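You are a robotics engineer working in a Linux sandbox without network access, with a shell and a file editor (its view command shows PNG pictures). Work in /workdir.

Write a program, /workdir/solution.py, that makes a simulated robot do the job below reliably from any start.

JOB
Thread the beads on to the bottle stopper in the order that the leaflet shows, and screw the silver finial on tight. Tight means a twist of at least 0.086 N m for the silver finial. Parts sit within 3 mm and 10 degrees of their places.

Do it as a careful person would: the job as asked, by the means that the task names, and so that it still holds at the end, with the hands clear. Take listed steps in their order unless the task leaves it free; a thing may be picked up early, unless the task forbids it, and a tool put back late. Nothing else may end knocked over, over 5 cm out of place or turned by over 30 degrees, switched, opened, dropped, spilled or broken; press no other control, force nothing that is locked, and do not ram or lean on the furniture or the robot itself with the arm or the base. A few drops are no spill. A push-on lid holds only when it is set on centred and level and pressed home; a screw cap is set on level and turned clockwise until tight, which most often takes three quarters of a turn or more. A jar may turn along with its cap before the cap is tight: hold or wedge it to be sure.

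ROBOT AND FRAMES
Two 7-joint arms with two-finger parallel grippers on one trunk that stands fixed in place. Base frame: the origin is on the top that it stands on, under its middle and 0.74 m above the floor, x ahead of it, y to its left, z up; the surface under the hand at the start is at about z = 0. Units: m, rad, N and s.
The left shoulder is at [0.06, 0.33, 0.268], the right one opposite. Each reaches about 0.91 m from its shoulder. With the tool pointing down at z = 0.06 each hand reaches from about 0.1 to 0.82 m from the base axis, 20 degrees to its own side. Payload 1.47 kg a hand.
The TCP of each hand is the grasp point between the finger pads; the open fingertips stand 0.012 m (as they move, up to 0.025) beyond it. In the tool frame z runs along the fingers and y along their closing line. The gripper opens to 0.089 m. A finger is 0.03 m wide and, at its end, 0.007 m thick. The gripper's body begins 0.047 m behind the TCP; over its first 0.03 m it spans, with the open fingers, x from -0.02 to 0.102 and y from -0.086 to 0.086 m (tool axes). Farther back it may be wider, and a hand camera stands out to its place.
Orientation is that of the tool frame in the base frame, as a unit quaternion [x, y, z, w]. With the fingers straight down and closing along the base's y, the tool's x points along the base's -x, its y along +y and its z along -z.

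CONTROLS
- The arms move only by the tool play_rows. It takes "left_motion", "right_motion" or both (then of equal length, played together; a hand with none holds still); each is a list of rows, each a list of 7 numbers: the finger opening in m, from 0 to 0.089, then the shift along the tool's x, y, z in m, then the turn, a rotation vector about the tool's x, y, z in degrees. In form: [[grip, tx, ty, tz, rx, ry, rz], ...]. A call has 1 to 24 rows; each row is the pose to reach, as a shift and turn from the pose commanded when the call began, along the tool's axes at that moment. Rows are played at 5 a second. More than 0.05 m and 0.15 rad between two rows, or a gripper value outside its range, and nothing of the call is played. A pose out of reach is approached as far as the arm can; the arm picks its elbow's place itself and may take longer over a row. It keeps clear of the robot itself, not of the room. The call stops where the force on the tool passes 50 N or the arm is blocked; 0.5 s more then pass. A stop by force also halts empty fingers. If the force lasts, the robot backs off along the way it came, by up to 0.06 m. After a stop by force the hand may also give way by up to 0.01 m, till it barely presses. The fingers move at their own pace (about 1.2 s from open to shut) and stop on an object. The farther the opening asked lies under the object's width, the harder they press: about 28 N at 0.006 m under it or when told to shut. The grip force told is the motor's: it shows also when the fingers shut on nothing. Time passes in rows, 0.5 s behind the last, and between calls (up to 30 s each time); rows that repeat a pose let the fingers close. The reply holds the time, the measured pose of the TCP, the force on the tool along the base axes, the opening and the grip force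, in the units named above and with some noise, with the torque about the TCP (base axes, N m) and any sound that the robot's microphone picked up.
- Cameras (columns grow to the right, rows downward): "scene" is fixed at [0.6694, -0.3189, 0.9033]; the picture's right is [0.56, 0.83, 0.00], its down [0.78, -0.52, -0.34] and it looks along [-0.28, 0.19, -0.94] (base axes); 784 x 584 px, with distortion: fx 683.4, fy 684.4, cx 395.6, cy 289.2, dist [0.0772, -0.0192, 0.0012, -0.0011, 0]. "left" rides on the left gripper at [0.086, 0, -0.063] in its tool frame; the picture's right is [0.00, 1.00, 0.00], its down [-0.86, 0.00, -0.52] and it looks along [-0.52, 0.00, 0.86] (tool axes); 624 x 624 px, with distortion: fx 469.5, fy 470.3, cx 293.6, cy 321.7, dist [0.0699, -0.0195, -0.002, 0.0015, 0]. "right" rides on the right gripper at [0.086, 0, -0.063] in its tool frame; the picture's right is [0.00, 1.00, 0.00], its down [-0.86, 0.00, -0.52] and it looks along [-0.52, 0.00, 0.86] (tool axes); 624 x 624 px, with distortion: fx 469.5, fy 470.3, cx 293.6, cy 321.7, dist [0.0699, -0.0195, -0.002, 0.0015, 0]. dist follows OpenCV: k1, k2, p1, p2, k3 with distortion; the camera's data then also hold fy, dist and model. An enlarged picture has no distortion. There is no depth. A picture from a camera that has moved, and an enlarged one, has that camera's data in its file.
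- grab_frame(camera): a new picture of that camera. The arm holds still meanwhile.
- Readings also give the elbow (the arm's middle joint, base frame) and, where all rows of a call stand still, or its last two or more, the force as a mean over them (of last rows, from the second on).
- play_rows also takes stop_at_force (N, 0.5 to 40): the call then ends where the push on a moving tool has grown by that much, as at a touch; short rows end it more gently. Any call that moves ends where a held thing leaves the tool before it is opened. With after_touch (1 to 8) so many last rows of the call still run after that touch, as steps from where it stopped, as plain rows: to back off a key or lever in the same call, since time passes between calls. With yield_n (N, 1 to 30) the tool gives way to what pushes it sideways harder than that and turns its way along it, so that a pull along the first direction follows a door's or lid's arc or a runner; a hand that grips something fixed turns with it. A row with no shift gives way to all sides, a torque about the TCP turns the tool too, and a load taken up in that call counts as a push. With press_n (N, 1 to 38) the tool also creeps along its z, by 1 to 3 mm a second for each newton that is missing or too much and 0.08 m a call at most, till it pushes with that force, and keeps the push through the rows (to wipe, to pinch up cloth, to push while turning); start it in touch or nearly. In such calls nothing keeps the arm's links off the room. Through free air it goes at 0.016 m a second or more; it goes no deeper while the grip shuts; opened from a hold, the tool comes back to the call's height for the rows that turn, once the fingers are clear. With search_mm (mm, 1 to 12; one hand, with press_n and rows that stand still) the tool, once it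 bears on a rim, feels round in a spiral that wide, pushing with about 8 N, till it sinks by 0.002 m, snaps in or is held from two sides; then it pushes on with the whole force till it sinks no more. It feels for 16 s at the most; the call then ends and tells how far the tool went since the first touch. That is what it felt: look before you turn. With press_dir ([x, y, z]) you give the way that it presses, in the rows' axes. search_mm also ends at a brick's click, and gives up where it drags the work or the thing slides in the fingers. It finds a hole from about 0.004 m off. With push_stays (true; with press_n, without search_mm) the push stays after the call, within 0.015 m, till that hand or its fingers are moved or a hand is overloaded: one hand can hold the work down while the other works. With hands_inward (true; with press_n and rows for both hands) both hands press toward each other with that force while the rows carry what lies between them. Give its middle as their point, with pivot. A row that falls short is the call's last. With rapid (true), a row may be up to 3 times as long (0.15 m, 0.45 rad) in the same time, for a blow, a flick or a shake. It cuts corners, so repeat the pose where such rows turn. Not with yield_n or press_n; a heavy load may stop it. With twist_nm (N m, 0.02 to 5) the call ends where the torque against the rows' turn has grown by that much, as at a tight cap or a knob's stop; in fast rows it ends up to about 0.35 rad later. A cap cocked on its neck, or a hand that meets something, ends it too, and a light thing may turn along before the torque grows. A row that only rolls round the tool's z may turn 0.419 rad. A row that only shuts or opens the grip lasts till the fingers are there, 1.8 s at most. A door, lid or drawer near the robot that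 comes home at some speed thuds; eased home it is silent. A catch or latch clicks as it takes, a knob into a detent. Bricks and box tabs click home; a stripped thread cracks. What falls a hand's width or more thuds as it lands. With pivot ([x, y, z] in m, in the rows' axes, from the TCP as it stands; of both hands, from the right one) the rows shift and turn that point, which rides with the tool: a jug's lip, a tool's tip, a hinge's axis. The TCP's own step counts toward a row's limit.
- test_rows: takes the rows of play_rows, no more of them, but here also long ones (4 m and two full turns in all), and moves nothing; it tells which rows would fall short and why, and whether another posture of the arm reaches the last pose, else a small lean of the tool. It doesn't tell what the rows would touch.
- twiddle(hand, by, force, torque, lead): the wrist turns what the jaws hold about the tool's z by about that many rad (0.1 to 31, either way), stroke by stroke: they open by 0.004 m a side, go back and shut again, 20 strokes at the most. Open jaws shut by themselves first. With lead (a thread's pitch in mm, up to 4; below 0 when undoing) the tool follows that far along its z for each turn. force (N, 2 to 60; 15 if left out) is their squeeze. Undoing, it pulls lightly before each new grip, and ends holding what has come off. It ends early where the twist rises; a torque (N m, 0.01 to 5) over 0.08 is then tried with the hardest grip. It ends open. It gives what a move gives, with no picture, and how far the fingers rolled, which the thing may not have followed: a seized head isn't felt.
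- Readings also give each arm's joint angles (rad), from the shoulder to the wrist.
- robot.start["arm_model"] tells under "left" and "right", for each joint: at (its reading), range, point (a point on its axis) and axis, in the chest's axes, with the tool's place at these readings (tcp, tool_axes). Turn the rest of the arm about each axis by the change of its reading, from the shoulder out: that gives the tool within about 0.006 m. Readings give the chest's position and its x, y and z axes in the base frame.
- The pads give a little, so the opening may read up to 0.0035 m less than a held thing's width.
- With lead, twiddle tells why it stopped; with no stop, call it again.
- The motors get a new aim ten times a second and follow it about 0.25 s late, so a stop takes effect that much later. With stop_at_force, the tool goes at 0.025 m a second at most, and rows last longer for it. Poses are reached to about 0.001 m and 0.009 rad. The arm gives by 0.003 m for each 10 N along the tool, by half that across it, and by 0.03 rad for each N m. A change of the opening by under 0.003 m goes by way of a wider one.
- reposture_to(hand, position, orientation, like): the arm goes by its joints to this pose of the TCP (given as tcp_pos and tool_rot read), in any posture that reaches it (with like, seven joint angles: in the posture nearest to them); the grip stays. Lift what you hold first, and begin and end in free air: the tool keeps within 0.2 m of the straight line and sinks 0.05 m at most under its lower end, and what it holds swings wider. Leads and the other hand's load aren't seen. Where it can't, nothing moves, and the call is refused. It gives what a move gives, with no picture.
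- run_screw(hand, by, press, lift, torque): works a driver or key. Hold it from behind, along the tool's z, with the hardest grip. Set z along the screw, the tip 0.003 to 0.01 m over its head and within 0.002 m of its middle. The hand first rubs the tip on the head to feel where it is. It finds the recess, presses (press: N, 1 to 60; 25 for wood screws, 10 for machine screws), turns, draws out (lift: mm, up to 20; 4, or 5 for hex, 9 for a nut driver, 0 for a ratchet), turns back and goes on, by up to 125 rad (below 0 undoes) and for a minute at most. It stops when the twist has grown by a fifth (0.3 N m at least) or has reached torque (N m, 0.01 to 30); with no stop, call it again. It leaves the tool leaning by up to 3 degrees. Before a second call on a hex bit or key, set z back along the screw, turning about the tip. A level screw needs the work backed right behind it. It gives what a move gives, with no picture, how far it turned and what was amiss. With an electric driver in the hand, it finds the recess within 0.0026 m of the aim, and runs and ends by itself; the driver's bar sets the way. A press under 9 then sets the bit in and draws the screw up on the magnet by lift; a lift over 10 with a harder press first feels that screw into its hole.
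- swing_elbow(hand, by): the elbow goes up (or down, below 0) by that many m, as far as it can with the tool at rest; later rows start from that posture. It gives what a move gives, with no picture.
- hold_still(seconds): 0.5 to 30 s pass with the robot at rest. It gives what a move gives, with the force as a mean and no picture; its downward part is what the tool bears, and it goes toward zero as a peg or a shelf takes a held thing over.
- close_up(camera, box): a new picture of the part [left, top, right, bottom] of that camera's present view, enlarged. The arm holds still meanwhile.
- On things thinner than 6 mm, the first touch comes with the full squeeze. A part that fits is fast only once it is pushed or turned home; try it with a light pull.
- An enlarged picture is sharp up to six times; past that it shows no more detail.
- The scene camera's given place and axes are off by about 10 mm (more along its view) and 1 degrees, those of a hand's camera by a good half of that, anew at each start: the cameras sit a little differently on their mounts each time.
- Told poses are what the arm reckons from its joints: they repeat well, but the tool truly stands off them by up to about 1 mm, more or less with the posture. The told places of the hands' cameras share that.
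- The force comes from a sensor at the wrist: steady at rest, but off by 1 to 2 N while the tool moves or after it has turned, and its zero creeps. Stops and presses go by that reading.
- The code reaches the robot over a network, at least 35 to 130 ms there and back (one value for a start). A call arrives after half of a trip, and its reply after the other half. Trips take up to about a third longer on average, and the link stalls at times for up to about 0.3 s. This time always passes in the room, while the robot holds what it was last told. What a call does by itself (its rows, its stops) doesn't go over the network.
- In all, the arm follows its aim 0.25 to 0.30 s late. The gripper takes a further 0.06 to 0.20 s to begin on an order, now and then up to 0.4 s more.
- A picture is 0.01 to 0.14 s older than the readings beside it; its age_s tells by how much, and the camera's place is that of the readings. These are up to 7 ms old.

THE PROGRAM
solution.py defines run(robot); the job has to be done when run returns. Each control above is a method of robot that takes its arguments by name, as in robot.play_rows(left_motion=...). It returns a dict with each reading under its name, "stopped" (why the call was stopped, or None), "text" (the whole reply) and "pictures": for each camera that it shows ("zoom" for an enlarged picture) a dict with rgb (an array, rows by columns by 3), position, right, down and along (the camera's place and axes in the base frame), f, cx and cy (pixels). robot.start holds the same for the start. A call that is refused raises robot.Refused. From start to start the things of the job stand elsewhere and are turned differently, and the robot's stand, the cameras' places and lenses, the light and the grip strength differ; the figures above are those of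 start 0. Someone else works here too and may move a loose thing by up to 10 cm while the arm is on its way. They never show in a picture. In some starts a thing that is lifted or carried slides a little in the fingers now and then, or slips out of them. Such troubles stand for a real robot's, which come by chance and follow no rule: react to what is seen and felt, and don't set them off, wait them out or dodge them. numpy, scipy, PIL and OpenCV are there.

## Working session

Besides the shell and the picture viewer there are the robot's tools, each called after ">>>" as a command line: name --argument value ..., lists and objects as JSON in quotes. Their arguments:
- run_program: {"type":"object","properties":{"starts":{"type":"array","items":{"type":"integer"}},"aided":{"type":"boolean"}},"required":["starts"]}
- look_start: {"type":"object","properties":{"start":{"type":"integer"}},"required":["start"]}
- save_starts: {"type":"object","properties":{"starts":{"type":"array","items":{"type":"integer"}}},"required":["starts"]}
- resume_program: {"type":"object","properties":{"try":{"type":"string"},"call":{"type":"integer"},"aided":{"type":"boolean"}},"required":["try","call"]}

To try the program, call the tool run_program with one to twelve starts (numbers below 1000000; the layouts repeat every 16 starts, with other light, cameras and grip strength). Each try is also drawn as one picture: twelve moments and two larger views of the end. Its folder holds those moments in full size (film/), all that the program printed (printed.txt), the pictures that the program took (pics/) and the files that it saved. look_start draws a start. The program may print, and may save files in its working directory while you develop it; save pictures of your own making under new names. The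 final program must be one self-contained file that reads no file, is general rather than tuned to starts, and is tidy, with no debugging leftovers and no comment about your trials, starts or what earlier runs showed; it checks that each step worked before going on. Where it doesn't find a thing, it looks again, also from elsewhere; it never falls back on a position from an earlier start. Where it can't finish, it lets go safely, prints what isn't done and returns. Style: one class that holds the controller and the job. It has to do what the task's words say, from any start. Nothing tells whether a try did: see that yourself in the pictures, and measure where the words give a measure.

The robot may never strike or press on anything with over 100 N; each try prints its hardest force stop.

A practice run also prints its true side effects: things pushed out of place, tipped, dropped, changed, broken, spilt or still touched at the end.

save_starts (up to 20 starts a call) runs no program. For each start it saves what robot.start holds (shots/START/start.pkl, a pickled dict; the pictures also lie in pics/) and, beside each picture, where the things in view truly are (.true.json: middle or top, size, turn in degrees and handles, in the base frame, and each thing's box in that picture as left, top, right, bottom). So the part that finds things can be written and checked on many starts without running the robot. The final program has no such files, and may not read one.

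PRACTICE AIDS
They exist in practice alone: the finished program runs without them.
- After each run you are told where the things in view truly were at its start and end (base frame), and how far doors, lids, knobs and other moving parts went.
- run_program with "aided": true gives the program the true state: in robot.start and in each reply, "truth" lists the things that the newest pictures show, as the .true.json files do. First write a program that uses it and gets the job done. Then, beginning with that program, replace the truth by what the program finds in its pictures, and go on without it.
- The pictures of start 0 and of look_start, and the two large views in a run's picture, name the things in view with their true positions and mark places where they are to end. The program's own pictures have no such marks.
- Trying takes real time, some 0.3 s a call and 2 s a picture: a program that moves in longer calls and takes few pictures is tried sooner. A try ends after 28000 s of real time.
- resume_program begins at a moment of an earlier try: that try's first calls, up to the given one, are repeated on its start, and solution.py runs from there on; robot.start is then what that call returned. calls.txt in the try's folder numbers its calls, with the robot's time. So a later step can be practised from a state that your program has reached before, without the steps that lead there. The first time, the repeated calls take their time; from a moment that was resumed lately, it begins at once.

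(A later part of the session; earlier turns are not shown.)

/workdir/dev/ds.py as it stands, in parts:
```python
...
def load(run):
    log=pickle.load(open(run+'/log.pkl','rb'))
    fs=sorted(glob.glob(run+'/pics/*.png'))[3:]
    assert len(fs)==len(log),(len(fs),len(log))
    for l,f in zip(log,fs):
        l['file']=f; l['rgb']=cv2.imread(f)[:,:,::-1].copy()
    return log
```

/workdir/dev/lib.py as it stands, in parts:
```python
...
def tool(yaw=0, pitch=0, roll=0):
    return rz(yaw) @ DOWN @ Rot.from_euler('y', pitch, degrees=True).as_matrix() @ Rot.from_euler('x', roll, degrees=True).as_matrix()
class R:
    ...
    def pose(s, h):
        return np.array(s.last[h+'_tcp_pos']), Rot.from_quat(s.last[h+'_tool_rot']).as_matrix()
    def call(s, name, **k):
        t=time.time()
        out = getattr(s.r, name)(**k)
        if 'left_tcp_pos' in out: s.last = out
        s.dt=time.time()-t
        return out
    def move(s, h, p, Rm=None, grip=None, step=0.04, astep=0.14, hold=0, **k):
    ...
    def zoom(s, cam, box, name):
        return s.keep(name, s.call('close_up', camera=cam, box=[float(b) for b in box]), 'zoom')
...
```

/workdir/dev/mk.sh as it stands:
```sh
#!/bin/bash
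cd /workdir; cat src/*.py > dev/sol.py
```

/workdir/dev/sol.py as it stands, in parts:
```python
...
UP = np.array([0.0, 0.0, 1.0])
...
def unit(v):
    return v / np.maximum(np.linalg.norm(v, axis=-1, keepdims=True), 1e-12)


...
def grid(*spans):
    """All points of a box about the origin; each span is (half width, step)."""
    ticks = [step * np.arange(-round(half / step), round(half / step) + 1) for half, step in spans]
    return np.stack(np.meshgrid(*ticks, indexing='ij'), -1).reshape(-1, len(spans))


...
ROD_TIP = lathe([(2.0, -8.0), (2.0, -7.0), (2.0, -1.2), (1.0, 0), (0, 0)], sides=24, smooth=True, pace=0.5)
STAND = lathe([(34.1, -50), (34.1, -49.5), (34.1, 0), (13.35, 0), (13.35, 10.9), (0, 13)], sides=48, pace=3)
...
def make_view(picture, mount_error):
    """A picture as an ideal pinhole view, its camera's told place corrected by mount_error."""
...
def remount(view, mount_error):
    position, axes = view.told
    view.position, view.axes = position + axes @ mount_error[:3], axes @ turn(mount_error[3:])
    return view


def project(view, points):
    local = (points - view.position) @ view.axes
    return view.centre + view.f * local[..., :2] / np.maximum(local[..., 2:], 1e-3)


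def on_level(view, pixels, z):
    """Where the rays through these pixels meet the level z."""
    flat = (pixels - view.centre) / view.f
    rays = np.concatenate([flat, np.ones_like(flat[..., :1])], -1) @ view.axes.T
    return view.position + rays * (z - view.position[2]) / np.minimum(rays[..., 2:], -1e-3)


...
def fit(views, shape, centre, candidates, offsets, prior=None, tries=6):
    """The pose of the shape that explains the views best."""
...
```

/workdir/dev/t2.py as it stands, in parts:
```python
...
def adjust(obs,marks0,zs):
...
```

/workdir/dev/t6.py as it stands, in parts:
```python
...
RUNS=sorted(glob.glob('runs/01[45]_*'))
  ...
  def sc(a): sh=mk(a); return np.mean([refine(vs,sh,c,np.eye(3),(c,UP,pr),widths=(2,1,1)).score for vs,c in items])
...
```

View /workdir/start0/pics/000_scene.png

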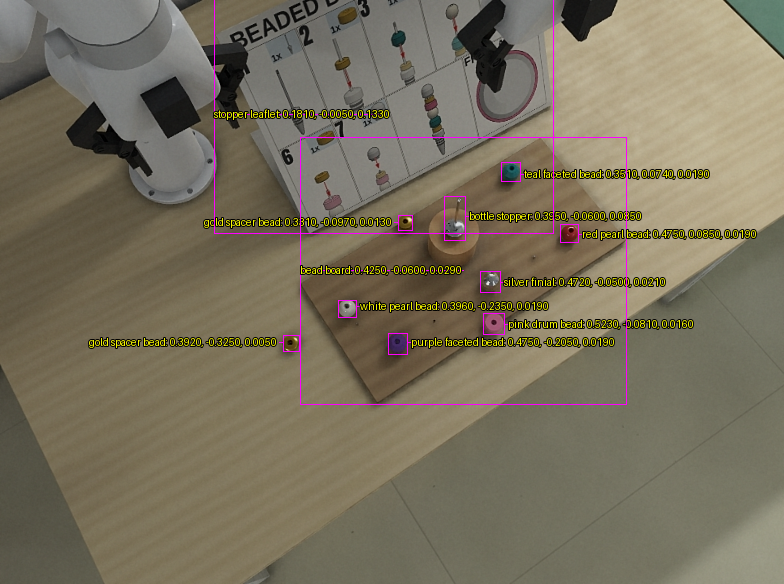

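View /workdir/start0/pics/000_left.png

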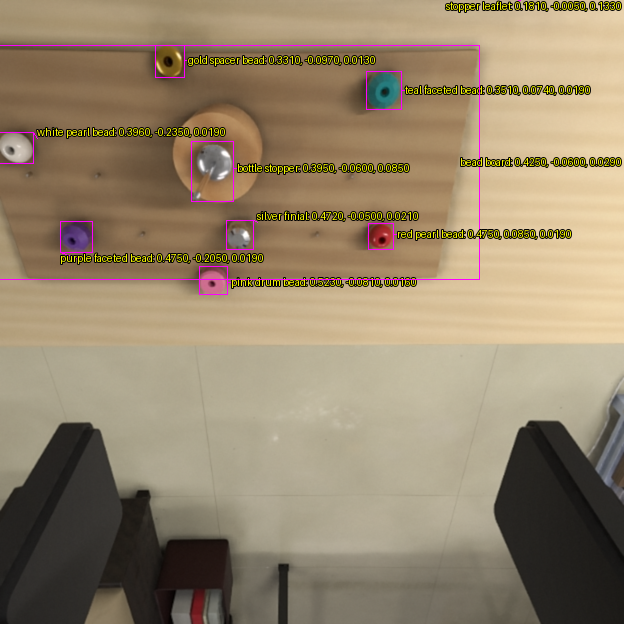

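```bash
cd /workdir && ls shots/0/pics; python3 -c "
import json,glob,pickle,numpy as np
np.set_printoptions(precision=3,suppress=True,linewidth=200)
d=json.load(open(glob.glob('shots/0/pics/*scene*.true.json')[0])); print(str(d)[:1200])
s=pickle.load(open('shots/0/start.pkl','rb')); print(s.keys()); print(s['arm_model']['left']); print(s['arm_model']['right']['axis'])
"; cat dev/e7.py | head -60
```

```text
000_left.json
000_left.png
000_left.true.json
000_right.json
000_right.png
000_right.true.json
000_scene.json
000_scene.png
000_scene.true.json
{'time_s': 0.0, 'things': [{'name': 'gold spacer bead', 'centre': [0.392, -0.325, 0.005], 'size': [0.021, 0.021, 0.01], 'yaw': 166.0, 'tilt': 0, 'foot_top_z': [0.0, 0.01], 'box': [283, 335, 299, 351]}, {'name': 'teal faceted bead', 'centre': [0.351, 0.074, 0.019], 'size': [0.026, 0.026, 0.022], 'yaw': -80.0, 'tilt': 0, 'foot_top_z': [0.008, 0.03], 'box': [501, 162, 520, 181]}, {'name': 'white pearl bead', 'centre': [0.396, -0.235, 0.019], 'size': [0.023, 0.023, 0.021], 'yaw': 55.0, 'tilt': 0, 'foot_top_z': [0.008, 0.029], 'box': [338, 300, 356, 317]}, {'name': 'pink drum bead', 'centre': [0.523, -0.081, 0.016], 'size': [0.027, 0.027, 0.015], 'yaw': -9.0, 'tilt': 0, 'foot_top_z': [0.008, 0.023], 'box': [483, 313, 504, 334]}, {'name': 'gold spacer bead', 'centre': [0.331, -0.097, 0.013], 'size': [0.021, 0.021, 0.01], 'yaw': 28.0, 'tilt': 0, 'foot_top_z': [0.008, 0.018], 'box': [398, 215, 412, 230]}, {'name': 'silver finial', 'centre': [0.472, -0.05, 0.021], 'size': [0.025, 0.025, 0.026], 'yaw': 58.0, 'tilt': 0, 'foot_top_z': [0.008, 0.035], 'box': [480, 271, 500, 292]}, {'name': 'bottle stopper', 'centre': [0.395, -0.06, 0.085], 'size': [0.027, 0.027, 0.146], 'yaw': 90.0, 'tilt': 0, 
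dict_keys(['stopped', 'text', 'clock', 'left_tcp_pos', 'left_tool_rot', 'left_wrist_force', 'left_moment', 'left_finger_gap', 'left_gripper_force', 'left_joint angles', 'left_elbow', 'right_tcp_pos', 'right_tool_rot', 'right_wrist_force', 'right_moment', 'right_finger_gap', 'right_gripper_force', 'right_joint angles', 'right_elbow', 'chest position', 'chest axes', 'pictures', 'arm_model'])
{'at': [0.73827, -0.02409, 0.04014, 1.61897, 0.00122, 1.54671, -2.36405], 'range': [[-3.05433, 3.05433], [-2.02458, 2.05949], [-3.05433, 3.05433], [-0.05236, 3.15905], [-3.05433, 3.05433], [-1.65806, 3.10669], [-3.05433, 3.05433]], 'point': [[0.06, 0.33, 0.0], [0.06, 0.33, 0.0], [0.0548, 0.3347, 0.293], [0.0922, 0.2979, 0.2942], [0.3372, 0.0561, 0.3634], [0.3372, 0.0561, 0.3634], [0.3913, 0.0027, 0.2664]], 'axis': [[0.0, 0.0, -1.0], [0.6731, 0.7396, 0.0], [0.0178, -0.0162, -0.9997], [0.7022, 0.712, 0.001], [-0.7118, 0.702, 0.0241], [0.7022, 0.712, -0.0003], [0.0003, 0.0002, 1.0]], 'slides': [False, False, False, False, False, False, False], 'tcp': [0.3913, 0.0027, 0.1166], 'tool_axes': [[-1.0, 0.0009, 0.0003], [0.0009, 1.0, -0.0002], [-0.0003, -0.0002, -1.0]]}
[[0.0, 0.0, 1.0], [-0.8297, 0.5582, 0.0], [-0.5159, -0.767, 0.3816], [-0.6834, 0.6371, 0.3565], [0.7222, 0.6615, 0.2023], [-0.6754, 0.7374, 0.0], [-0.0005, -0.0005, -1.0]]
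def run(robot):
    r = R(robot); h='left'; o='right'
    def st():
        return [(t['name'][:3],t['centre'],t['yaw']) for t in r.call('grab_frame',camera=h)['truth'] if t['name'][:3] in('sil','bot')]
    def row(g,a,n=1,hold=3,**k):
        rows=[[g,0,0,0,0,0,a*(i+1)/n] for i in range(n)]; rows+=[rows[-1]]*hold
        out=r.call('play_rows',left_motion=rows,**k)
        print('a',a,'t',out['clock'],'L',out['left_moment'],out['left_wrist_force'],'R',out['right_moment'],out['right_wrist_force'],out['left_gripper_force'],out['left_joint angles'][6],out['stopped'],[l for l in out['text'].split('\n') if 'heard' in l],st(),'%.1f'%r.dt)
    row(0.0375,0); row(0.012,0); row(0.012,0)
    for i in range(6): row(0.012,2.0)
    for i in range(10): row(0.012,6.0,2)
    for i in range(3): row(0.012,20.0,2)
```

```bash
cd /workdir && cat dev/e4.py dev/e5.py dev/e6.py | cut -c1-220 | head -120; ls runs/007_start3 runs/007_start3/pics | head -70 | tr '\n' ' '
```

```text
def run(robot):
    r = R(robot); h='left'
    r.grip[h]=0.019
    def row(d,n=1,hold=0,**k):
        rows=[[r.grip[h],*(np.array(d,float)*(i+1)/n),0,0,0] for i in range(n)]
        rows+= [rows[-1]]*hold
        out=r.call('play_rows',left_motion=[[float(x) for x in q] for q in rows],**k)
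        print(d,n,hold,brief(out,h),out[h+'_tool_rot'],out[h+'_joint angles'])
        return out
    print(brief(robot.start,h))
    for i in range(4): row([0,0,0])
    for i in range(2): print('hold',brief(r.call('hold_still',seconds=1.0),h))
    for i in range(5): row([0.0003,0,0])
    for i in range(5): row([-0.0003,0,0],hold=3)
    for i in range(3): row([0,0.001,0])
    for i in range(3): row([0,-0.001,0])
    for i in range(3): 
        row([0,0,-0.02],4); print('hold',brief(r.call('hold_still',seconds=1.0),h)); row([0,0,0.02],4); print('hold',brief(r.call('hold_still',seconds=1.0),h))
    Rm=tool(180)
    out=r.move(h,[0.3938,-0.0128,0.1955],Rm); print(brief(out,h))
    def st():
        print([(t['name'][:3],t['centre'],t['yaw'],t['tilt']) for t in r.call('grab_frame',camera=h)['truth'] if t['name'][:3] in('sil','bot','gol')])
    out=row([0,0,0.012],12,stop_at_force=4); st()
    for k in range(3):
        rows=[[r.grip[h],0,0,0,0,0,10.0*(i+1)] for i in range(6)]
        out=r.call('play_rows',left_motion=rows,press_n=4,twist_nm=0.1); print(brief(out,h)); st()
def run(robot):
    r = R(robot); h='left'
    r.grip[h]=0.019
    def st():
        print([(t['name'][:3],t['centre'],t['yaw'],t['tilt']) for t in r.call('grab_frame',camera=h)['truth'] if t['name'][:3] in('sil','bot','gol','bea')])
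    st()
    for k in range(7):
        out=r.call('twiddle',hand=h,by=7.0,force=15,torque=0.12,lead=0.7); print(brief(out,h), out[h+'_joint angles'], r.dt); st()
        r.zoom(h,[200,330,400,530],'z%d'%k)
def run(robot):
    r = R(robot); h='left'; o='right'
    r.grip[h]=0.019
    def st():
        print([(t['name'][:3],t['centre'],t['yaw'],t['tilt']) for t in r.call('grab_frame',camera=o)['truth']+r.call('grab_frame',camera=h)['truth'] if t['name'][:3] in('sil','bot','bea')])
    rod=np.array([0.3938,-0.0128,0.0])
    Rm=tool(-75,87); zt=Rm[:,2]
    p=rod+[0,0,0.0745]-0.015*zt
    out=r.call('reposture_to',hand=o,position=list(p-0.12*zt+[0,0,0.1]),orientation=list(Rot.from_matrix(Rm).as_quat()),like=[0.4,0.7,-0.5,2.2,1.6,1.7,-2.85]); print(brief(out,o),out[o+'_joint angles'])
    out=r.move(o,p-0.09*zt+[0,0,0.0],Rm,grip=0.089); print(brief(out,o),out[o+'_joint angles'])
    pic=r.grab(o,'side0')
    uv=project(pic,rod+[0,0,0.075])[0]; r.zoom(o,[uv[0]-70,uv[1]-70,uv[0]+70,uv[1]+70],'zside0')
    out=r.move(h,r.pose(h)[0],None,grip=0.04,hold=2); print(brief(out,h)); 
    out=r.call('hold_still',seconds=3.0); print(brief(out,h)); st()
    r.grab('scene','sc0')
    out=r.move(o,p-0.03*zt,Rm,grip=0.04); print(brief(out,o))
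    out=r.move(o,p,Rm,step=0.005,stop_at_force=5); print(brief(out,o),out[o+'_joint angles'])
    out=r.move(o,r.pose(o)[0],None,grip=0.022,hold=2); print(brief(out,o)); st()
    r.grab('scene','sc1')
    for k in range(8):
        out=r.call('twiddle',hand=h,by=31.0 if k==0 else 10.0,force=15,torque=0.13,lead=0.7); print(brief(out,h), out[h+'_joint angles'], r.dt); print(brief(out,o)); st()
        if 'twist' in out['text'] or out['stopped']: break
runs/007_start3: calls.txt film film.png held0.pkl held1.pkl held2.pkl held3.pkl held4.pkl held5.pkl pics pre0.pkl pre1.pkl pre2.pkl pre3.pkl pre4.pkl pre5.pkl printed.txt solution.py zheld0.pkl zheld1.pkl zheld2.pkl zheld3.pkl zheld4.pkl zheld5.pkl zon0.pkl zon1.pkl zon2.pkl zon3.pkl zon4.pkl zon5.pkl  runs/007_start3/pics: 000_left.json 000_left.png 000_right.json 000_right.png 000_scene.json 000_scene.png 007_scene.json 007_scene.png 013_left.json 013_left.png 022_left.json 022_left.png 023_zoom.json 023_zoom.png 026_zoom.json 026_zoom.png 031_left.json 031_left.png 036_left.json 036_left.png 045_left.json 045_left.png 046_zoom.json 046_zoom.png 048_zoom.json 048_zoom.png 053_left.json 053_left.png 061_right.json 061_right.png 071_right.json 071_right.png 072_zoom.json 072_zoom.png 074_zoom.json 074_zoom.png 079_right.json 
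```

```bash
cd /workdir && python3 -c "
import json,glob,numpy as np
for s in range(16):
    T={}
    for f in sorted(glob.glob('shots/%d/pics/*.true.json'%s)):
        for t in json.load(open(f))['things']: T[(t['name'],tuple(t['centre']))]=t
    o=[]
    for (n,c),t in T.items():
        k=n.split()[0][:2]
        if k in('re','pu'): continue
        if k in('be',): o.append('BOARD%.0f,%.0f y%.0f'%(c[0]*1e3,c[1]*1e3,t['yaw'])); continue
        if k=='st': o.append('LEAF%.0f,%.0f y%.0f'%(c[0]*1e3,c[1]*1e3,t['yaw']));continue
        if k=='bo': continue
        o.append('%s%.0f,%.0f,%.0f'%(k,*(np.array(c)*1e3))+('/%d'%t['tilt'] if t['tilt']>2 else ''))
    print(s,' '.join(sorted(o)))
"; cat runs/007_start3/solution.py | tail -45 | cut -c1-200; python3 dev/mont.py 2>&1 | tail -3; cat dev/mont.py
```

```text
0 BOARD425,-60 y90 LEAF181,-5 y87 go331,-97,13 go392,-325,5 pi523,-81,16 si472,-50,21 te351,74,19 wh396,-235,19
1 BOARD425,90 y90 LEAF198,-32 y90 go395,-25,13 go579,116,5 pi506,96,16 si408,155,21 te543,153,13/90 wh345,163,19
2 BOARD425,-10 y90 LEAF184,20 y90 go439,5,13 go566,-27,5 pi566,116,8 si329,53,21 te523,-139,19 wh363,-75,19
3 BOARD425,-10 y90 LEAF171,45 y88 go505,41,13 go556,94,5 pi424,-140,16 si469,255,13 te479,-20,19 wh346,-136,19
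4 BOARD425,-60 y90 LEAF164,-30 y91 go342,-225,13 go566,-31,5 pi318,1,13/34 si271,48,13/106 te568,-219,11 wh499,-21,19
5 BOARD425,-10 y90 LEAF181,-7 y85 go486,-48,13 go541,-122,5 pi400,-228,12/30 si389,134,21 te568,22,11 wh493,37,19
6 BOARD425,90 y90 LEAF193,-13 y95 go469,85,13 go574,243,5 pi395,-38,16 si515,83,21 te346,-27,19 wh495,-164,11
7 BOARD425,-10 y90 LEAF185,43 y95 go409,-193,13 go502,-213,13 pi393,-286,8 si580,92,12/90 te574,176,11/180 wh560,-162,11
8 BOARD425,-10 y90 LEAF169,22 y90 go406,-68,13 go426,-196,13 pi550,-102,8 si328,-109,21 te355,136,19 wh422,65,19
9 BOARD425,40 y90 LEAF187,38 y93 go381,-122,13 go431,161,13 pi519,189,16 si557,112,13 te439,306,11 wh365,87,19
10 BOARD425,-10 y90 LEAF187,0 y91 go358,100,13 go576,-126,5 pi560,-78,8 si563,100,13 te469,-41,19 wh519,16,19
11 BOARD425,-10 y90 LEAF179,36 y89 go353,36,13 go398,57,13 pi389,-130,16 si560,62,13 te364,-65,19 wh421,-271,11
12 BOARD425,-10 y90 LEAF194,-42 y95 go476,198,13 go509,89,13 pi493,-56,16 si415,234,13 te576,-72,11 wh566,72,11
13 BOARD425,90 y90 LEAF190,0 y91 go364,-2,13 go399,288,13 pi572,161,8 si450,298,21 te566,79,11 wh580,220,11
14 BOARD425,-10 y90 LEAF179,11 y85 go363,39,13 go388,-55,13 pi535,-179,12/25 si564,104,13 te367,90,19 wh396,-270,11
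15 BOARD425,90 y90 LEAF195,-20 y87 go491,176,13 go532,-80,9/37 pi351,-13,16 si370,241,21 te504,122,19 wh410,32,19
    T={}
    for t in r.call('grab_frame',camera='scene')['truth']: T.setdefault(t['name'].split()[0],[]).append(t)
    rod=np.array([t for t in robot.start['truth'] if t['name'].startswith('bottle')][0]['centre']); rod[2]=0.158
    z=0.07
    for i,name in enumerate(['gold','teal','white','pink','gold','silver']):
        t=T[name].pop(0); c=np.array(t['centre']); foot,top=t['foot_top_z']; dia=t['size'][0]
        h='left' if c[1]>-0.05 else 'right'; o='left' if h=='right' else 'right'
        if np.linalg.norm(r.pose(o)[0]-PARK[o])>0.02: r.move(o,PARK[o],tool(180))
        print('=====',name,h,c)
        Rm=tool(180)
        r.move(h,[c[0],c[1],0.22],Rm,grip=0.045)
        ztip=max(foot+0.0015,c[2]-0.006)
        fine(h,np.array([c[0],c[1],ztip+0.025+0.025]),Rm)
        r.grab(h,'pre%d'%i)
        out=r.move(h,[c[0],c[1],ztip+0.025],Rm,stop_at_force=5); print(brief(out,h))
        out=r.move(h,r.pose(h)[0],Rm,grip=dia-0.006,hold=2); print(brief(out,h))
        off=c-r.pose(h)[0]
        out=r.move(h,[c[0],c[1],0.23],Rm); print(brief(out,h))
        hh=(top-foot)/2
        p=rod+[0,0,hh+0.006]-off*[1,0,1]
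        r.move(h,[p[0],p[1],0.23],Rm)
        out=fine(h,p,Rm); print(brief(out,h))
        pic=r.grab(h,'held%d'%i)
        uv=project(pic,rod+[0,0,hh])[0]
        r.zoom(h,[uv[0]-90,uv[1]-90,uv[0]+90,uv[1]+90],'zheld%d'%i)
        depth=0.02 if name!='silver' else 0.015
        out=r.move(h,p-[0,0,depth],Rm,stop_at_force=4,step=0.002); print(brief(out,h))
        r.zoom(h,[uv[0]-90,uv[1]-90,uv[0]+90,uv[1]+90],'zon%d'%i)
        if name!='silver':
            if not out['stopped']:
                zt=max(z+hh+0.004-off[2],0.158-0.038)
                pp=r.pose(h)[0]
                if zt<pp[2]:
                    out=r.move(h,[pp[0],pp[1],zt],Rm,stop_at_force=4,step=0.005); print(brief(out,h))
            out=r.move(h,r.pose(h)[0],Rm,grip=0.04,hold=2); print(brief(out,h))
            z+=2*hh
        else:
            for k in range(3):
                out=r.call('twiddle',hand=h,by=12.0,force=15,torque=0.12,lead=0.7); print(brief(out,h))
                print([t for t in r.call('grab_frame',camera=h)['truth'] if t['name'][:3] in('sil','bot')])
                if 'twist' in out['text'] or out['stopped']: break
            r.grip[h]=0.04
        pp=r.pose(h)[0]
        r.move(h,[pp[0],pp[1],0.23],None)
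        print([t for t in r.call('grab_frame',camera=h)['truth'] if np.linalg.norm(np.array(t['centre'][:2])-rod[:2])<0.02])
    mont(sys.argv[4:], sys.argv[1], int(sys.argv[2]), int(sys.argv[3]))
                       ~~~~~~~~^^^
IndexError: list index out of range
import sys
from PIL import Image, ImageDraw
def mont(files, out, cols=3, size=520):
    rows=(len(files)+cols-1)//cols
    im=Image.new('RGB',(cols*size,rows*size))
    for i,f in enumerate(files):
        a=Image.open(f).convert('RGB'); k=size/max(a.size); a=a.resize((int(a.size[0]*k),int(a.size[1]*k)),Image.LANCZOS)
        ImageDraw.Draw(a).text((3,3),'/'.join(f.split('/')[-3:]),fill=(255,255,0))
        im.paste(a,((i%cols)*size,(i//cols)*size))
    im.save(out)
if __name__=='__main__':
    mont(sys.argv[4:], sys.argv[1], int(sys.argv[2]), int(sys.argv[3]))
```

```bash
cd /workdir && python3 -c "
import pickle,cv2,numpy as np
ims=[]
for k in('zheld','zon'):
    row=[]
    for i in range(6):
        p=pickle.load(open('runs/007_start3/%s%d.pkl'%(k,i),'rb')); row.append(cv2.resize(p['rgb'][:,:,::-1],(300,300),interpolation=cv2.INTER_AREA))
    ims.append(np.hstack(row))
print(p['rgb'].shape,p['f'])
cv2.imwrite('pics/m1.png',np.vstack(ims))"
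```

```text
(624, 624, 3) 1631.6
```

View /workdir/pics/m1.png

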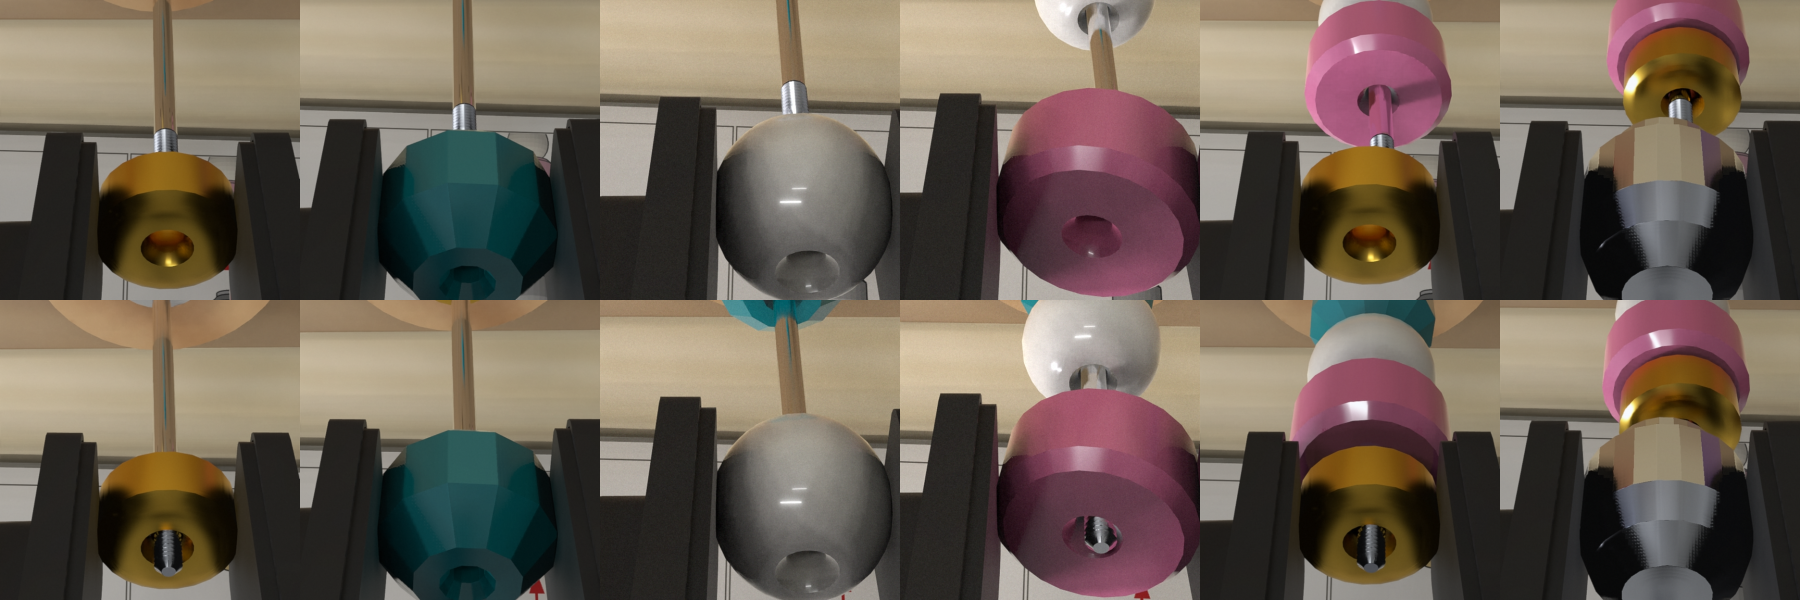

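```bash
cd /workdir && tail -12 dev/e9.py | cut -c1-200; cat > dev/e11.py <<'EOF'
def run(robot):
    r=R(robot); h='right'; sc=robot.start['pictures']['scene']
    a=np.array(sc['along']); p=np.array(sc['position'])+a*0.5
    r.call('reposture_to',hand='left',position=[0.40,0.42,0.38],orientation=list(Rot.from_matrix(tool(180)).as_quat()),like=[0.6,0.1,0,1.6,0,1.5,0])
    z=np.array([0.75,0.65,0]); z-=a*(z@a); z/=np.linalg.norm(z); n=0
    for name,x in (('x',-a),('y',np.cross(a,z)),('nx',a)):
        Rm=np.column_stack([x,np.cross(z,x),z])
        try: r.call('reposture_to',hand=h,position=list(p+z*0.08),orientation=list(Rot.from_matrix(Rm).as_quat()))
        except robot.Refused as e: print(name,e); continue
        for g in (0.04,):
            r.move(h,r.pose(h)[0],grip=g,hold=8)
            q=r.zoom('scene',[395-230,289-230,395+230,289+230],'hand_'+name); pickle.dump((dict(q),r.pose(h)),open('hand_%s.pkl'%name,'wb'))
EOF
cat dev/lib.py dev/e11.py > solution.py
```

```text
            if (c[1]>0)!=(h=='left'): continue
            n=0
            for base in (60,120,180):
                for yaw in (base,base+180):
                    Rm=tool(sg*yaw); p=aim(c,Rm,0,0.08,0.24); cp=p+Rm@MOUNT
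                    d=(cp-c)[:2]; d/=np.linalg.norm(d); w=tipp[:2]-c[:2]
                    if 0<w@d<0.1 and abs(w[0]*d[1]-w[1]*d[0])<0.05: continue
                    if min(p[0],cp[0])<0.23: continue
                    if go(h,p,Rm): pic(h,k,c,0.03); break
        go(h,PARK[h],tool(180))
    pic('scene','scene')
    pickle.dump(log,open('log.pkl','wb'))
```

>>> run_program --starts '[0]' --aided true

```text
start 0: the program ran to its end; ended at 21 s after 10 calls; force stops 0; side effects: none; picture: runs/016_start0/film.png
truly, at the start (base frame, m): gold spacer bead middle [0.392, -0.325, 0.005], turned 166.0 degrees; teal faceted bead middle [0.351, 0.074, 0.019], turned -80.0 degrees; white pearl bead middle [0.396, -0.235, 0.019], turned 55.0 degrees; pink drum bead middle [0.523, -0.081, 0.016], turned -9.0 degrees; gold spacer bead middle [0.331, -0.097, 0.013], turned 28.0 degrees; silver finial middle [0.472, -0.05, 0.021], turned 58.0 degrees; bottle stopper middle [0.395, -0.06, 0.085], turned 90.0 degrees; stopper leaflet middle [0.181, -0.005, 0.133], turned 87.0 degrees; bead board middle [0.425, -0.06, 0.029], turned 90.0 degrees; red pearl bead middle [0.475, 0.085, 0.019], turned 90.0 degrees; purple faceted bead middle [0.475, -0.205, 0.019], turned 90.0 degrees
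truly, at the end (base frame, m): gold spacer bead middle [0.392, -0.325, 0.005], turned 166.0 degrees; teal faceted bead middle [0.351, 0.074, 0.019], turned -80.0 degrees; white pearl bead middle [0.396, -0.235, 0.019], turned 55.0 degrees; pink drum bead middle [0.523, -0.081, 0.016], turned -9.0 degrees; gold spacer bead middle [0.331, -0.097, 0.013], turned 28.0 degrees; silver finial middle [0.472, -0.05, 0.021], turned 58.0 degrees; purple faceted bead middle [0.475, -0.205, 0.019], turned 90.0 degrees; bottle stopper middle [0.395, -0.06, 0.085], turned 90.0 degrees
```

```bash
cd /workdir && ls runs/016_start0; python3 -c "
import pickle,cv2,numpy as np,sys,glob
sys.path.insert(0,'dev'); from lib import project
ims=[]
for n in ('x','y','nx'):
    try: q,(p,R)=pickle.load(open('runs/016_start0/hand_%s.pkl'%n,'rb'))
    except: continue
    im=cv2.resize(q['rgb'][:,:,::-1],None,fx=1.3,fy=1.3); im=(255*(im/255)**0.6).astype(np.uint8)
    k=0 if n=='y' else 1
    for a in np.arange(-0.12,0.121,0.02):
        for z in np.arange(-0.28,0.041,0.02):
            v=np.zeros(3); v[k]=a; v[2]=z; u=project(q,p+R@v)[0]*1.3
            c=(0,0,255) if abs(a)<1e-6 or abs(z)<1e-6 else (0,200,0) if abs(round(z*100))%10 else (255,0,0)
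            cv2.circle(im,tuple(np.rint(u).astype(int)),2,c,-1)
    ims.append(im)
cv2.imwrite('pics/m1.png',np.hstack(ims[:2]))"
```

```text
calls.txt
film
film.png
hand_nx.pkl
hand_x.pkl
hand_y.pkl
pics
printed.txt
solution.py
```

View /workdir/pics/m1.png

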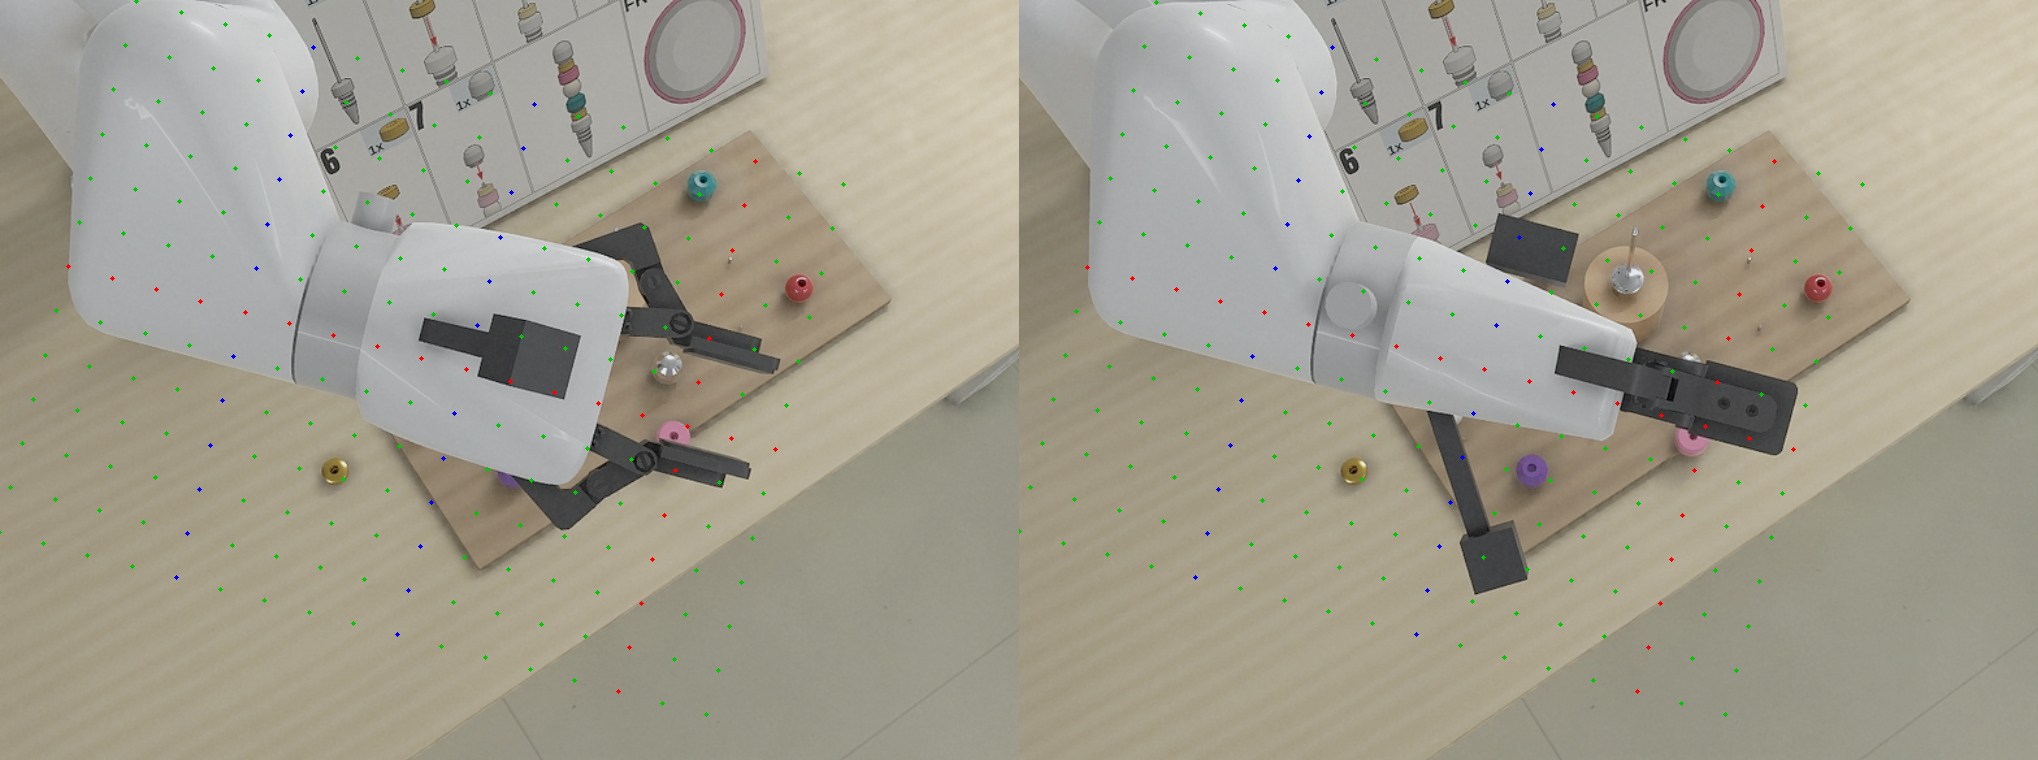

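```bash
cd /workdir && python3 -c "
import pickle,cv2,numpy as np
q,(p,R)=pickle.load(open('runs/016_start0/hand_nx.pkl','rb'))
im=q['rgb'][:,:,::-1]; cv2.imwrite('pics/m1.png',cv2.resize((255*(im/255)**0.6).astype(np.uint8),None,fx=1.3,fy=1.3))"
```

```text
(no output)
```

View /workdir/pics/m1.png

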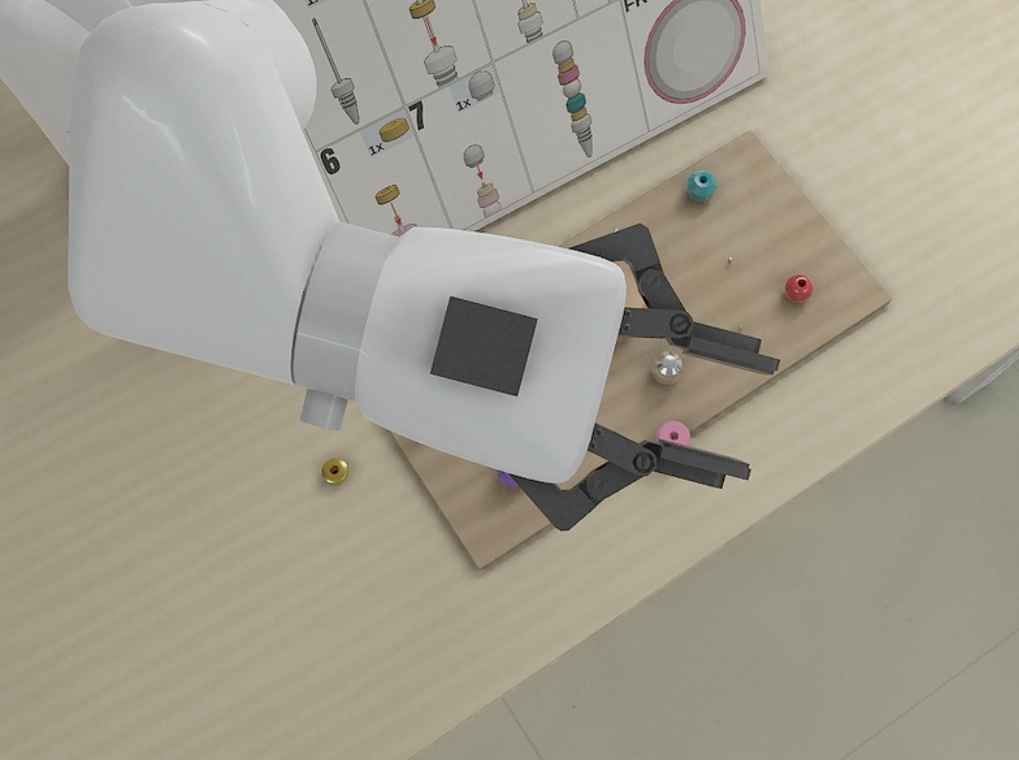

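```bash
cd /workdir && bash dev/mk.sh && cat > dev/t10.py <<'EOF'
from t6 import *
cal=pickle.load(open('dev/cal2.pkl','rb'))
UPR=np.diag([10,10,1e5,3000,3000,0])
for run in RUNS[::2]:
    L=load(run)
    for h in('right','left'):
        obs=[];sc=[];t0=time.time()
        for l in L:
            if l['tag']!='stand' or l['cam']!=h: continue
            v=make_view(l,np.zeros(6)); c=np.array(l['T']['bottle']['centre']); c[2]=0.058
            p=fit([v],STAND,c,[np.eye(3)],grid((0.03,0.001),(0.03,0.001),(0,1)),prior=(c,UP,UPR))
            obs.append((v,0,project(v,p.centre))); sc.append(p.score)
        x,r=adjust(obs,[c],[0.058]); t1=time.time()-t0
        obs2=[];sc2=[]
        for v,_,_ in obs:
            remount(v,x[:6]); p=fit([v],STAND,x[6:],[np.eye(3)],grid((0.003,0.001),(0.003,0.001),(0,1)),prior=(x[6:],UP,UPR)); obs2.append((v,0,project(v,p.centre))); sc2.append(p.score)
        x2,r2=adjust(obs2,[c],[0.058])
        E=[]
        for xx in (x,x2):
          e=[]
          for l,(sv,_,spx) in zip([l for l in L if l['tag']=='rod' and l['cam']==h],obs2):
            v=make_view(l,xx[:6]); remount(sv,xx[:6]); t=on_level(sv,spx,0.058)+[0,0,0.1]
            p=fit([v],ROD_TIP,t,[np.eye(3)],grid((0.003,0.0002),(0.003,0.0002),(0,1)),prior=(t,UP,np.diag([10,10,1e4,300,300,0]))); e.append(np.linalg.norm(p.centre-t)*1e3)
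          E.append(np.array(e))
        print(run[-2:],h[0],'sc %.2f %.2f'%(min(sc),min(sc2)),'res %.2f %.2f'%(np.abs(r).max(),np.abs(r2).max()),'dt',(x2[:3]-cal[run,h][:3])*1e3,'hold',(x2[6:]-c)*1e3,'tip %.1f %.1f | %.1f %.1f'%(np.median(E[0]),E[0].max(),np.median(E[1]),E[1].max()),'%.1f'%t1)
EOF
python3 dev/t10.py
```

```text
32 r sc 0.49 0.69 res 0.30 0.25 dt [-0.22 -0.02  0.13] hold [1.02 1.17 0.02] tip 0.2 0.4 | 0.3 0.4 0.3
32 l sc 0.65 0.72 res 0.15 0.16 dt [ 0.73  0.21 -0.02] hold [-0.07  1.18  0.01] tip 0.3 0.5 | 0.3 0.5 0.5
34 r sc 0.35 0.65 res 1.77 0.35 dt [0.48 0.13 0.03] hold [-0.65 -1.46  0.14] tip 0.6 0.6 | 0.4 0.6 0.2
34 l sc 0.23 0.45 res 1.06 0.33 dt [0.82 0.8  1.47] hold [ 0.19 -1.33  0.03] tip 1.3 1.9 | 0.5 1.0 0.4
36 r sc 0.38 0.69 res 0.22 0.17 dt [-0.23  0.13 -0.39] hold [1.34 0.02 0.04] tip 0.4 0.7 | 0.2 0.5 0.3
36 l sc 0.22 0.43 res 0.75 0.36 dt [ 0.25 -0.5   0.02] hold [0.59 0.76 0.04] tip 1.5 1.9 | 0.4 0.6 0.4
38 r sc 0.22 0.35 res 0.85 0.48 dt [ 0.86 -1.35  0.75] hold [-0.62 -0.7   0.17] tip 2.1 2.6 | 1.0 1.3 0.4
38 l sc 0.36 0.71 res 0.37 0.23 dt [-0.16 -0.13  0.66] hold [-0.61 -0.86 -0.03] tip 0.5 0.6 | 0.3 0.4 0.4
40 r sc 0.19 0.34 res 0.42 0.29 dt [-0.05  1.59 -0.9 ] hold [ 1.65 -1.34 -0.01] tip 2.5 2.9 | 1.4 1.6 0.5
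40 l sc 0.31 0.65 res 1.28 0.27 dt [0.42 0.23 0.18] hold [-0.18  0.33  0.  ] tip 0.3 0.5 | 0.4 0.5 0.3
42 r sc 0.37 0.70 res 0.20 0.34 dt [-0.26 -0.41 -0.43] hold [0.76 0.16 0.1 ] tip 0.2 0.4 | 0.3 0.5 0.3
42 l sc 0.61 0.71 res 0.22 0.19 dt [0.12 0.01 0.01] hold [ 0.22 -0.26 -0.  ] tip 0.1 0.2 | 0.1 0.2 0.2
44 r sc 0.29 0.38 res 0.53 0.35 dt [ 0.31  1.16 -0.87] hold [ 0.91  0.29 -0.03] tip 1.8 2.3 | 1.4 1.4 0.5
44 l sc 0.25 0.28 res 1.74 1.50 dt [ 1.29 -3.77  1.64] hold [0.64 0.34 0.29] tip 3.0 3.4 | 2.3 2.7 0.3
46 r sc 0.36 0.68 res 0.52 0.22 dt [ 0.97 -0.25  0.27] hold [0.7  1.53 0.06] tip 0.9 1.0 | 0.8 1.0 0.4
46 l sc 0.38 0.68 res 0.42 0.22 dt [ 0.76 -0.57 -0.34] hold [-0.32  0.72 -0.03] tip 0.4 0.6 | 0.3 0.5 0.5
```

```bash
cd /workdir && cat > dev/t10.py <<'EOF'
from t6 import *
cal=pickle.load(open('dev/cal2.pkl','rb'))
UPR=np.diag([10,10,100,3000,3000,0])
def see(v,c,reach,depths):
    s=unit(c-v.position)
    return max((fit([v],STAND,c+s*d,[np.eye(3)],grid((reach,0.001),(reach,0.001),(0,1)),prior=(c+s*d,UP,UPR)) for d in depths),key=lambda p:p.score)
def adjust2(obs,c,sd):
    def res(x):
        out=[x[:3]/0.006,x[3:6]/0.009,[(x[8]-0.058)/0.0005]]
        for v,loc in obs:
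            remount(v,x[:6]); q=(x[6:]-v.position)@v.axes; s=unit(loc); e=q-loc
            out.append((e-s*(e@s))/0.0004+s*(e@s)/sd)
        return np.concatenate(out)
    s=least_squares(res,np.r_[np.zeros(6),c],x_scale=0.001,loss='cauchy',f_scale=3)
    return s.x,s.fun[7:].reshape(-1,3)*0.4
for run in RUNS[::2]:
    L=load(run)
    for h in('right','left'):
        obs=[];sc=[];t0=time.time()
        for l in L:
            if l['tag']!='stand' or l['cam']!=h: continue
            v=make_view(l,np.zeros(6)); c=np.array(l['T']['bottle']['centre']); c[2]=0.058
            p=see(v,c,0.03,np.arange(-0.021,0.022,0.007))
            obs.append((v,(p.centre-v.position)@v.axes)); sc.append(p.score)
        t1=time.time()-t0
        print(run[-2:],h[0],'sc %.2f'%min(sc),end=' ')
        for sd in (0.1,0.002):
          x,r=adjust2(obs,c,sd); e=[]
          for l,(sv,loc) in zip([l for l in L if l['tag']=='rod' and l['cam']==h],obs):
            v=make_view(l,x[:6]); remount(sv,x[:6]); t=on_level(sv,project(sv,sv.position+sv.axes@loc),0.058)+[0,0,0.1]
            p=fit([v],ROD_TIP,t,[np.eye(3)],grid((0.003,0.0002),(0.003,0.0002),(0,1)),prior=(t,UP,np.diag([10,10,1e4,300,300,0]))); e.append(np.linalg.norm(p.centre-t)*1e3)
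          print('| res %.2f'%(np.abs(r).max()),'dt',((x[:3]-cal[run,h][:3])*1e3).round(1),'tip %.1f %.1f'%(np.median(e),max(e)),end=' ')
        print('%.1f'%t1)
EOF
python3 dev/t10.py
```

```text
32 r sc 0.69 | res 0.24 dt [-0.2 -0.1  0.2] tip 0.3 0.5 | res 0.27 dt [-0.2  0.1 -0.2] tip 0.3 0.4 1.0
32 l sc 0.69 | res 0.13 dt [ 0.8  0.2 -0. ] tip 0.3 0.5 | res 0.14 dt [ 0.8  0.3 -0.3] tip 0.3 0.5 1.0
34 r sc 0.71 | res 0.29 dt [ 0.4  0.2 -0.1] tip 0.4 0.6 | res 0.22 dt [ 0.3  0.4 -0.5] tip 0.4 0.7 1.0
34 l sc 0.67 | res 0.23 dt [0.8 0.2 1.6] tip 0.2 0.5 | res 0.21 dt [0.8 0.2 1.7] tip 0.2 0.5 1.0
36 r sc 0.71 | res 0.15 dt [-0.3  0.1 -0.3] tip 0.1 0.4 | res 0.15 dt [-0.3  0.1 -0.3] tip 0.1 0.4 0.9
36 l sc 0.63 | res 0.25 dt [ 0.5  0.  -0.1] tip 0.3 0.6 | res 0.24 dt [ 0.5  0.1 -0.2] tip 0.3 0.6 1.4
38 r sc 0.68 | res 0.19 dt [ 0.1 -0.2 -0. ] tip 0.2 0.3 | res 0.19 dt [ 0.1 -0.1 -0.3] tip 0.2 0.3 1.1
38 l sc 0.68 | res 0.20 dt [-0.1 -0.2  0.7] tip 0.3 0.4 | res 0.27 dt [-0.   0.1 -0.1] tip 0.2 0.3 1.2
40 r sc 0.68 | res 0.26 dt [ 0.1  0.2 -0.3] tip 0.4 0.5 | res 0.28 dt [ 0.   0.1 -0.2] tip 0.4 0.5 1.9
40 l sc 0.65 | res 0.25 dt [0.4 0.3 0.1] tip 0.4 0.5 | res 0.23 dt [ 0.5  0.4 -0.2] tip 0.4 0.5 1.0
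42 r sc 0.66 | res 0.33 dt [-0.3 -0.5 -0.4] tip 0.3 0.5 | res 0.35 dt [-0.3 -0.4 -0.4] tip 0.3 0.5 1.0
42 l sc 0.74 | res 0.17 dt [0.2 0.1 0. ] tip 0.1 0.2 | res 0.23 dt [ 0.2  0.3 -0.3] tip 0.2 0.3 1.2
44 r sc 0.68 | res 0.21 dt [ 0.3 -0.3  0.1] tip 0.1 0.2 | res 0.21 dt [ 0.3 -0.2 -0. ] tip 0.1 0.3 1.3
44 l sc 0.67 | res 0.27 dt [ 1.3 -1.  -0.3] tip 0.3 0.6 | res 0.27 dt [ 1.3 -0.7 -1. ] tip 0.3 0.5 1.2
46 r sc 0.66 | res 0.19 dt [ 0.8 -0.1  0.2] tip 0.8 1.0 | res 0.23 dt [ 0.7  0.  -0.2] tip 0.8 0.9 1.0
46 l sc 0.69 | res 0.19 dt [ 0.9 -0.4 -0.4] tip 0.2 0.4 | res 0.20 dt [ 0.9 -0.3 -0.4] tip 0.2 0.4 1.1
```

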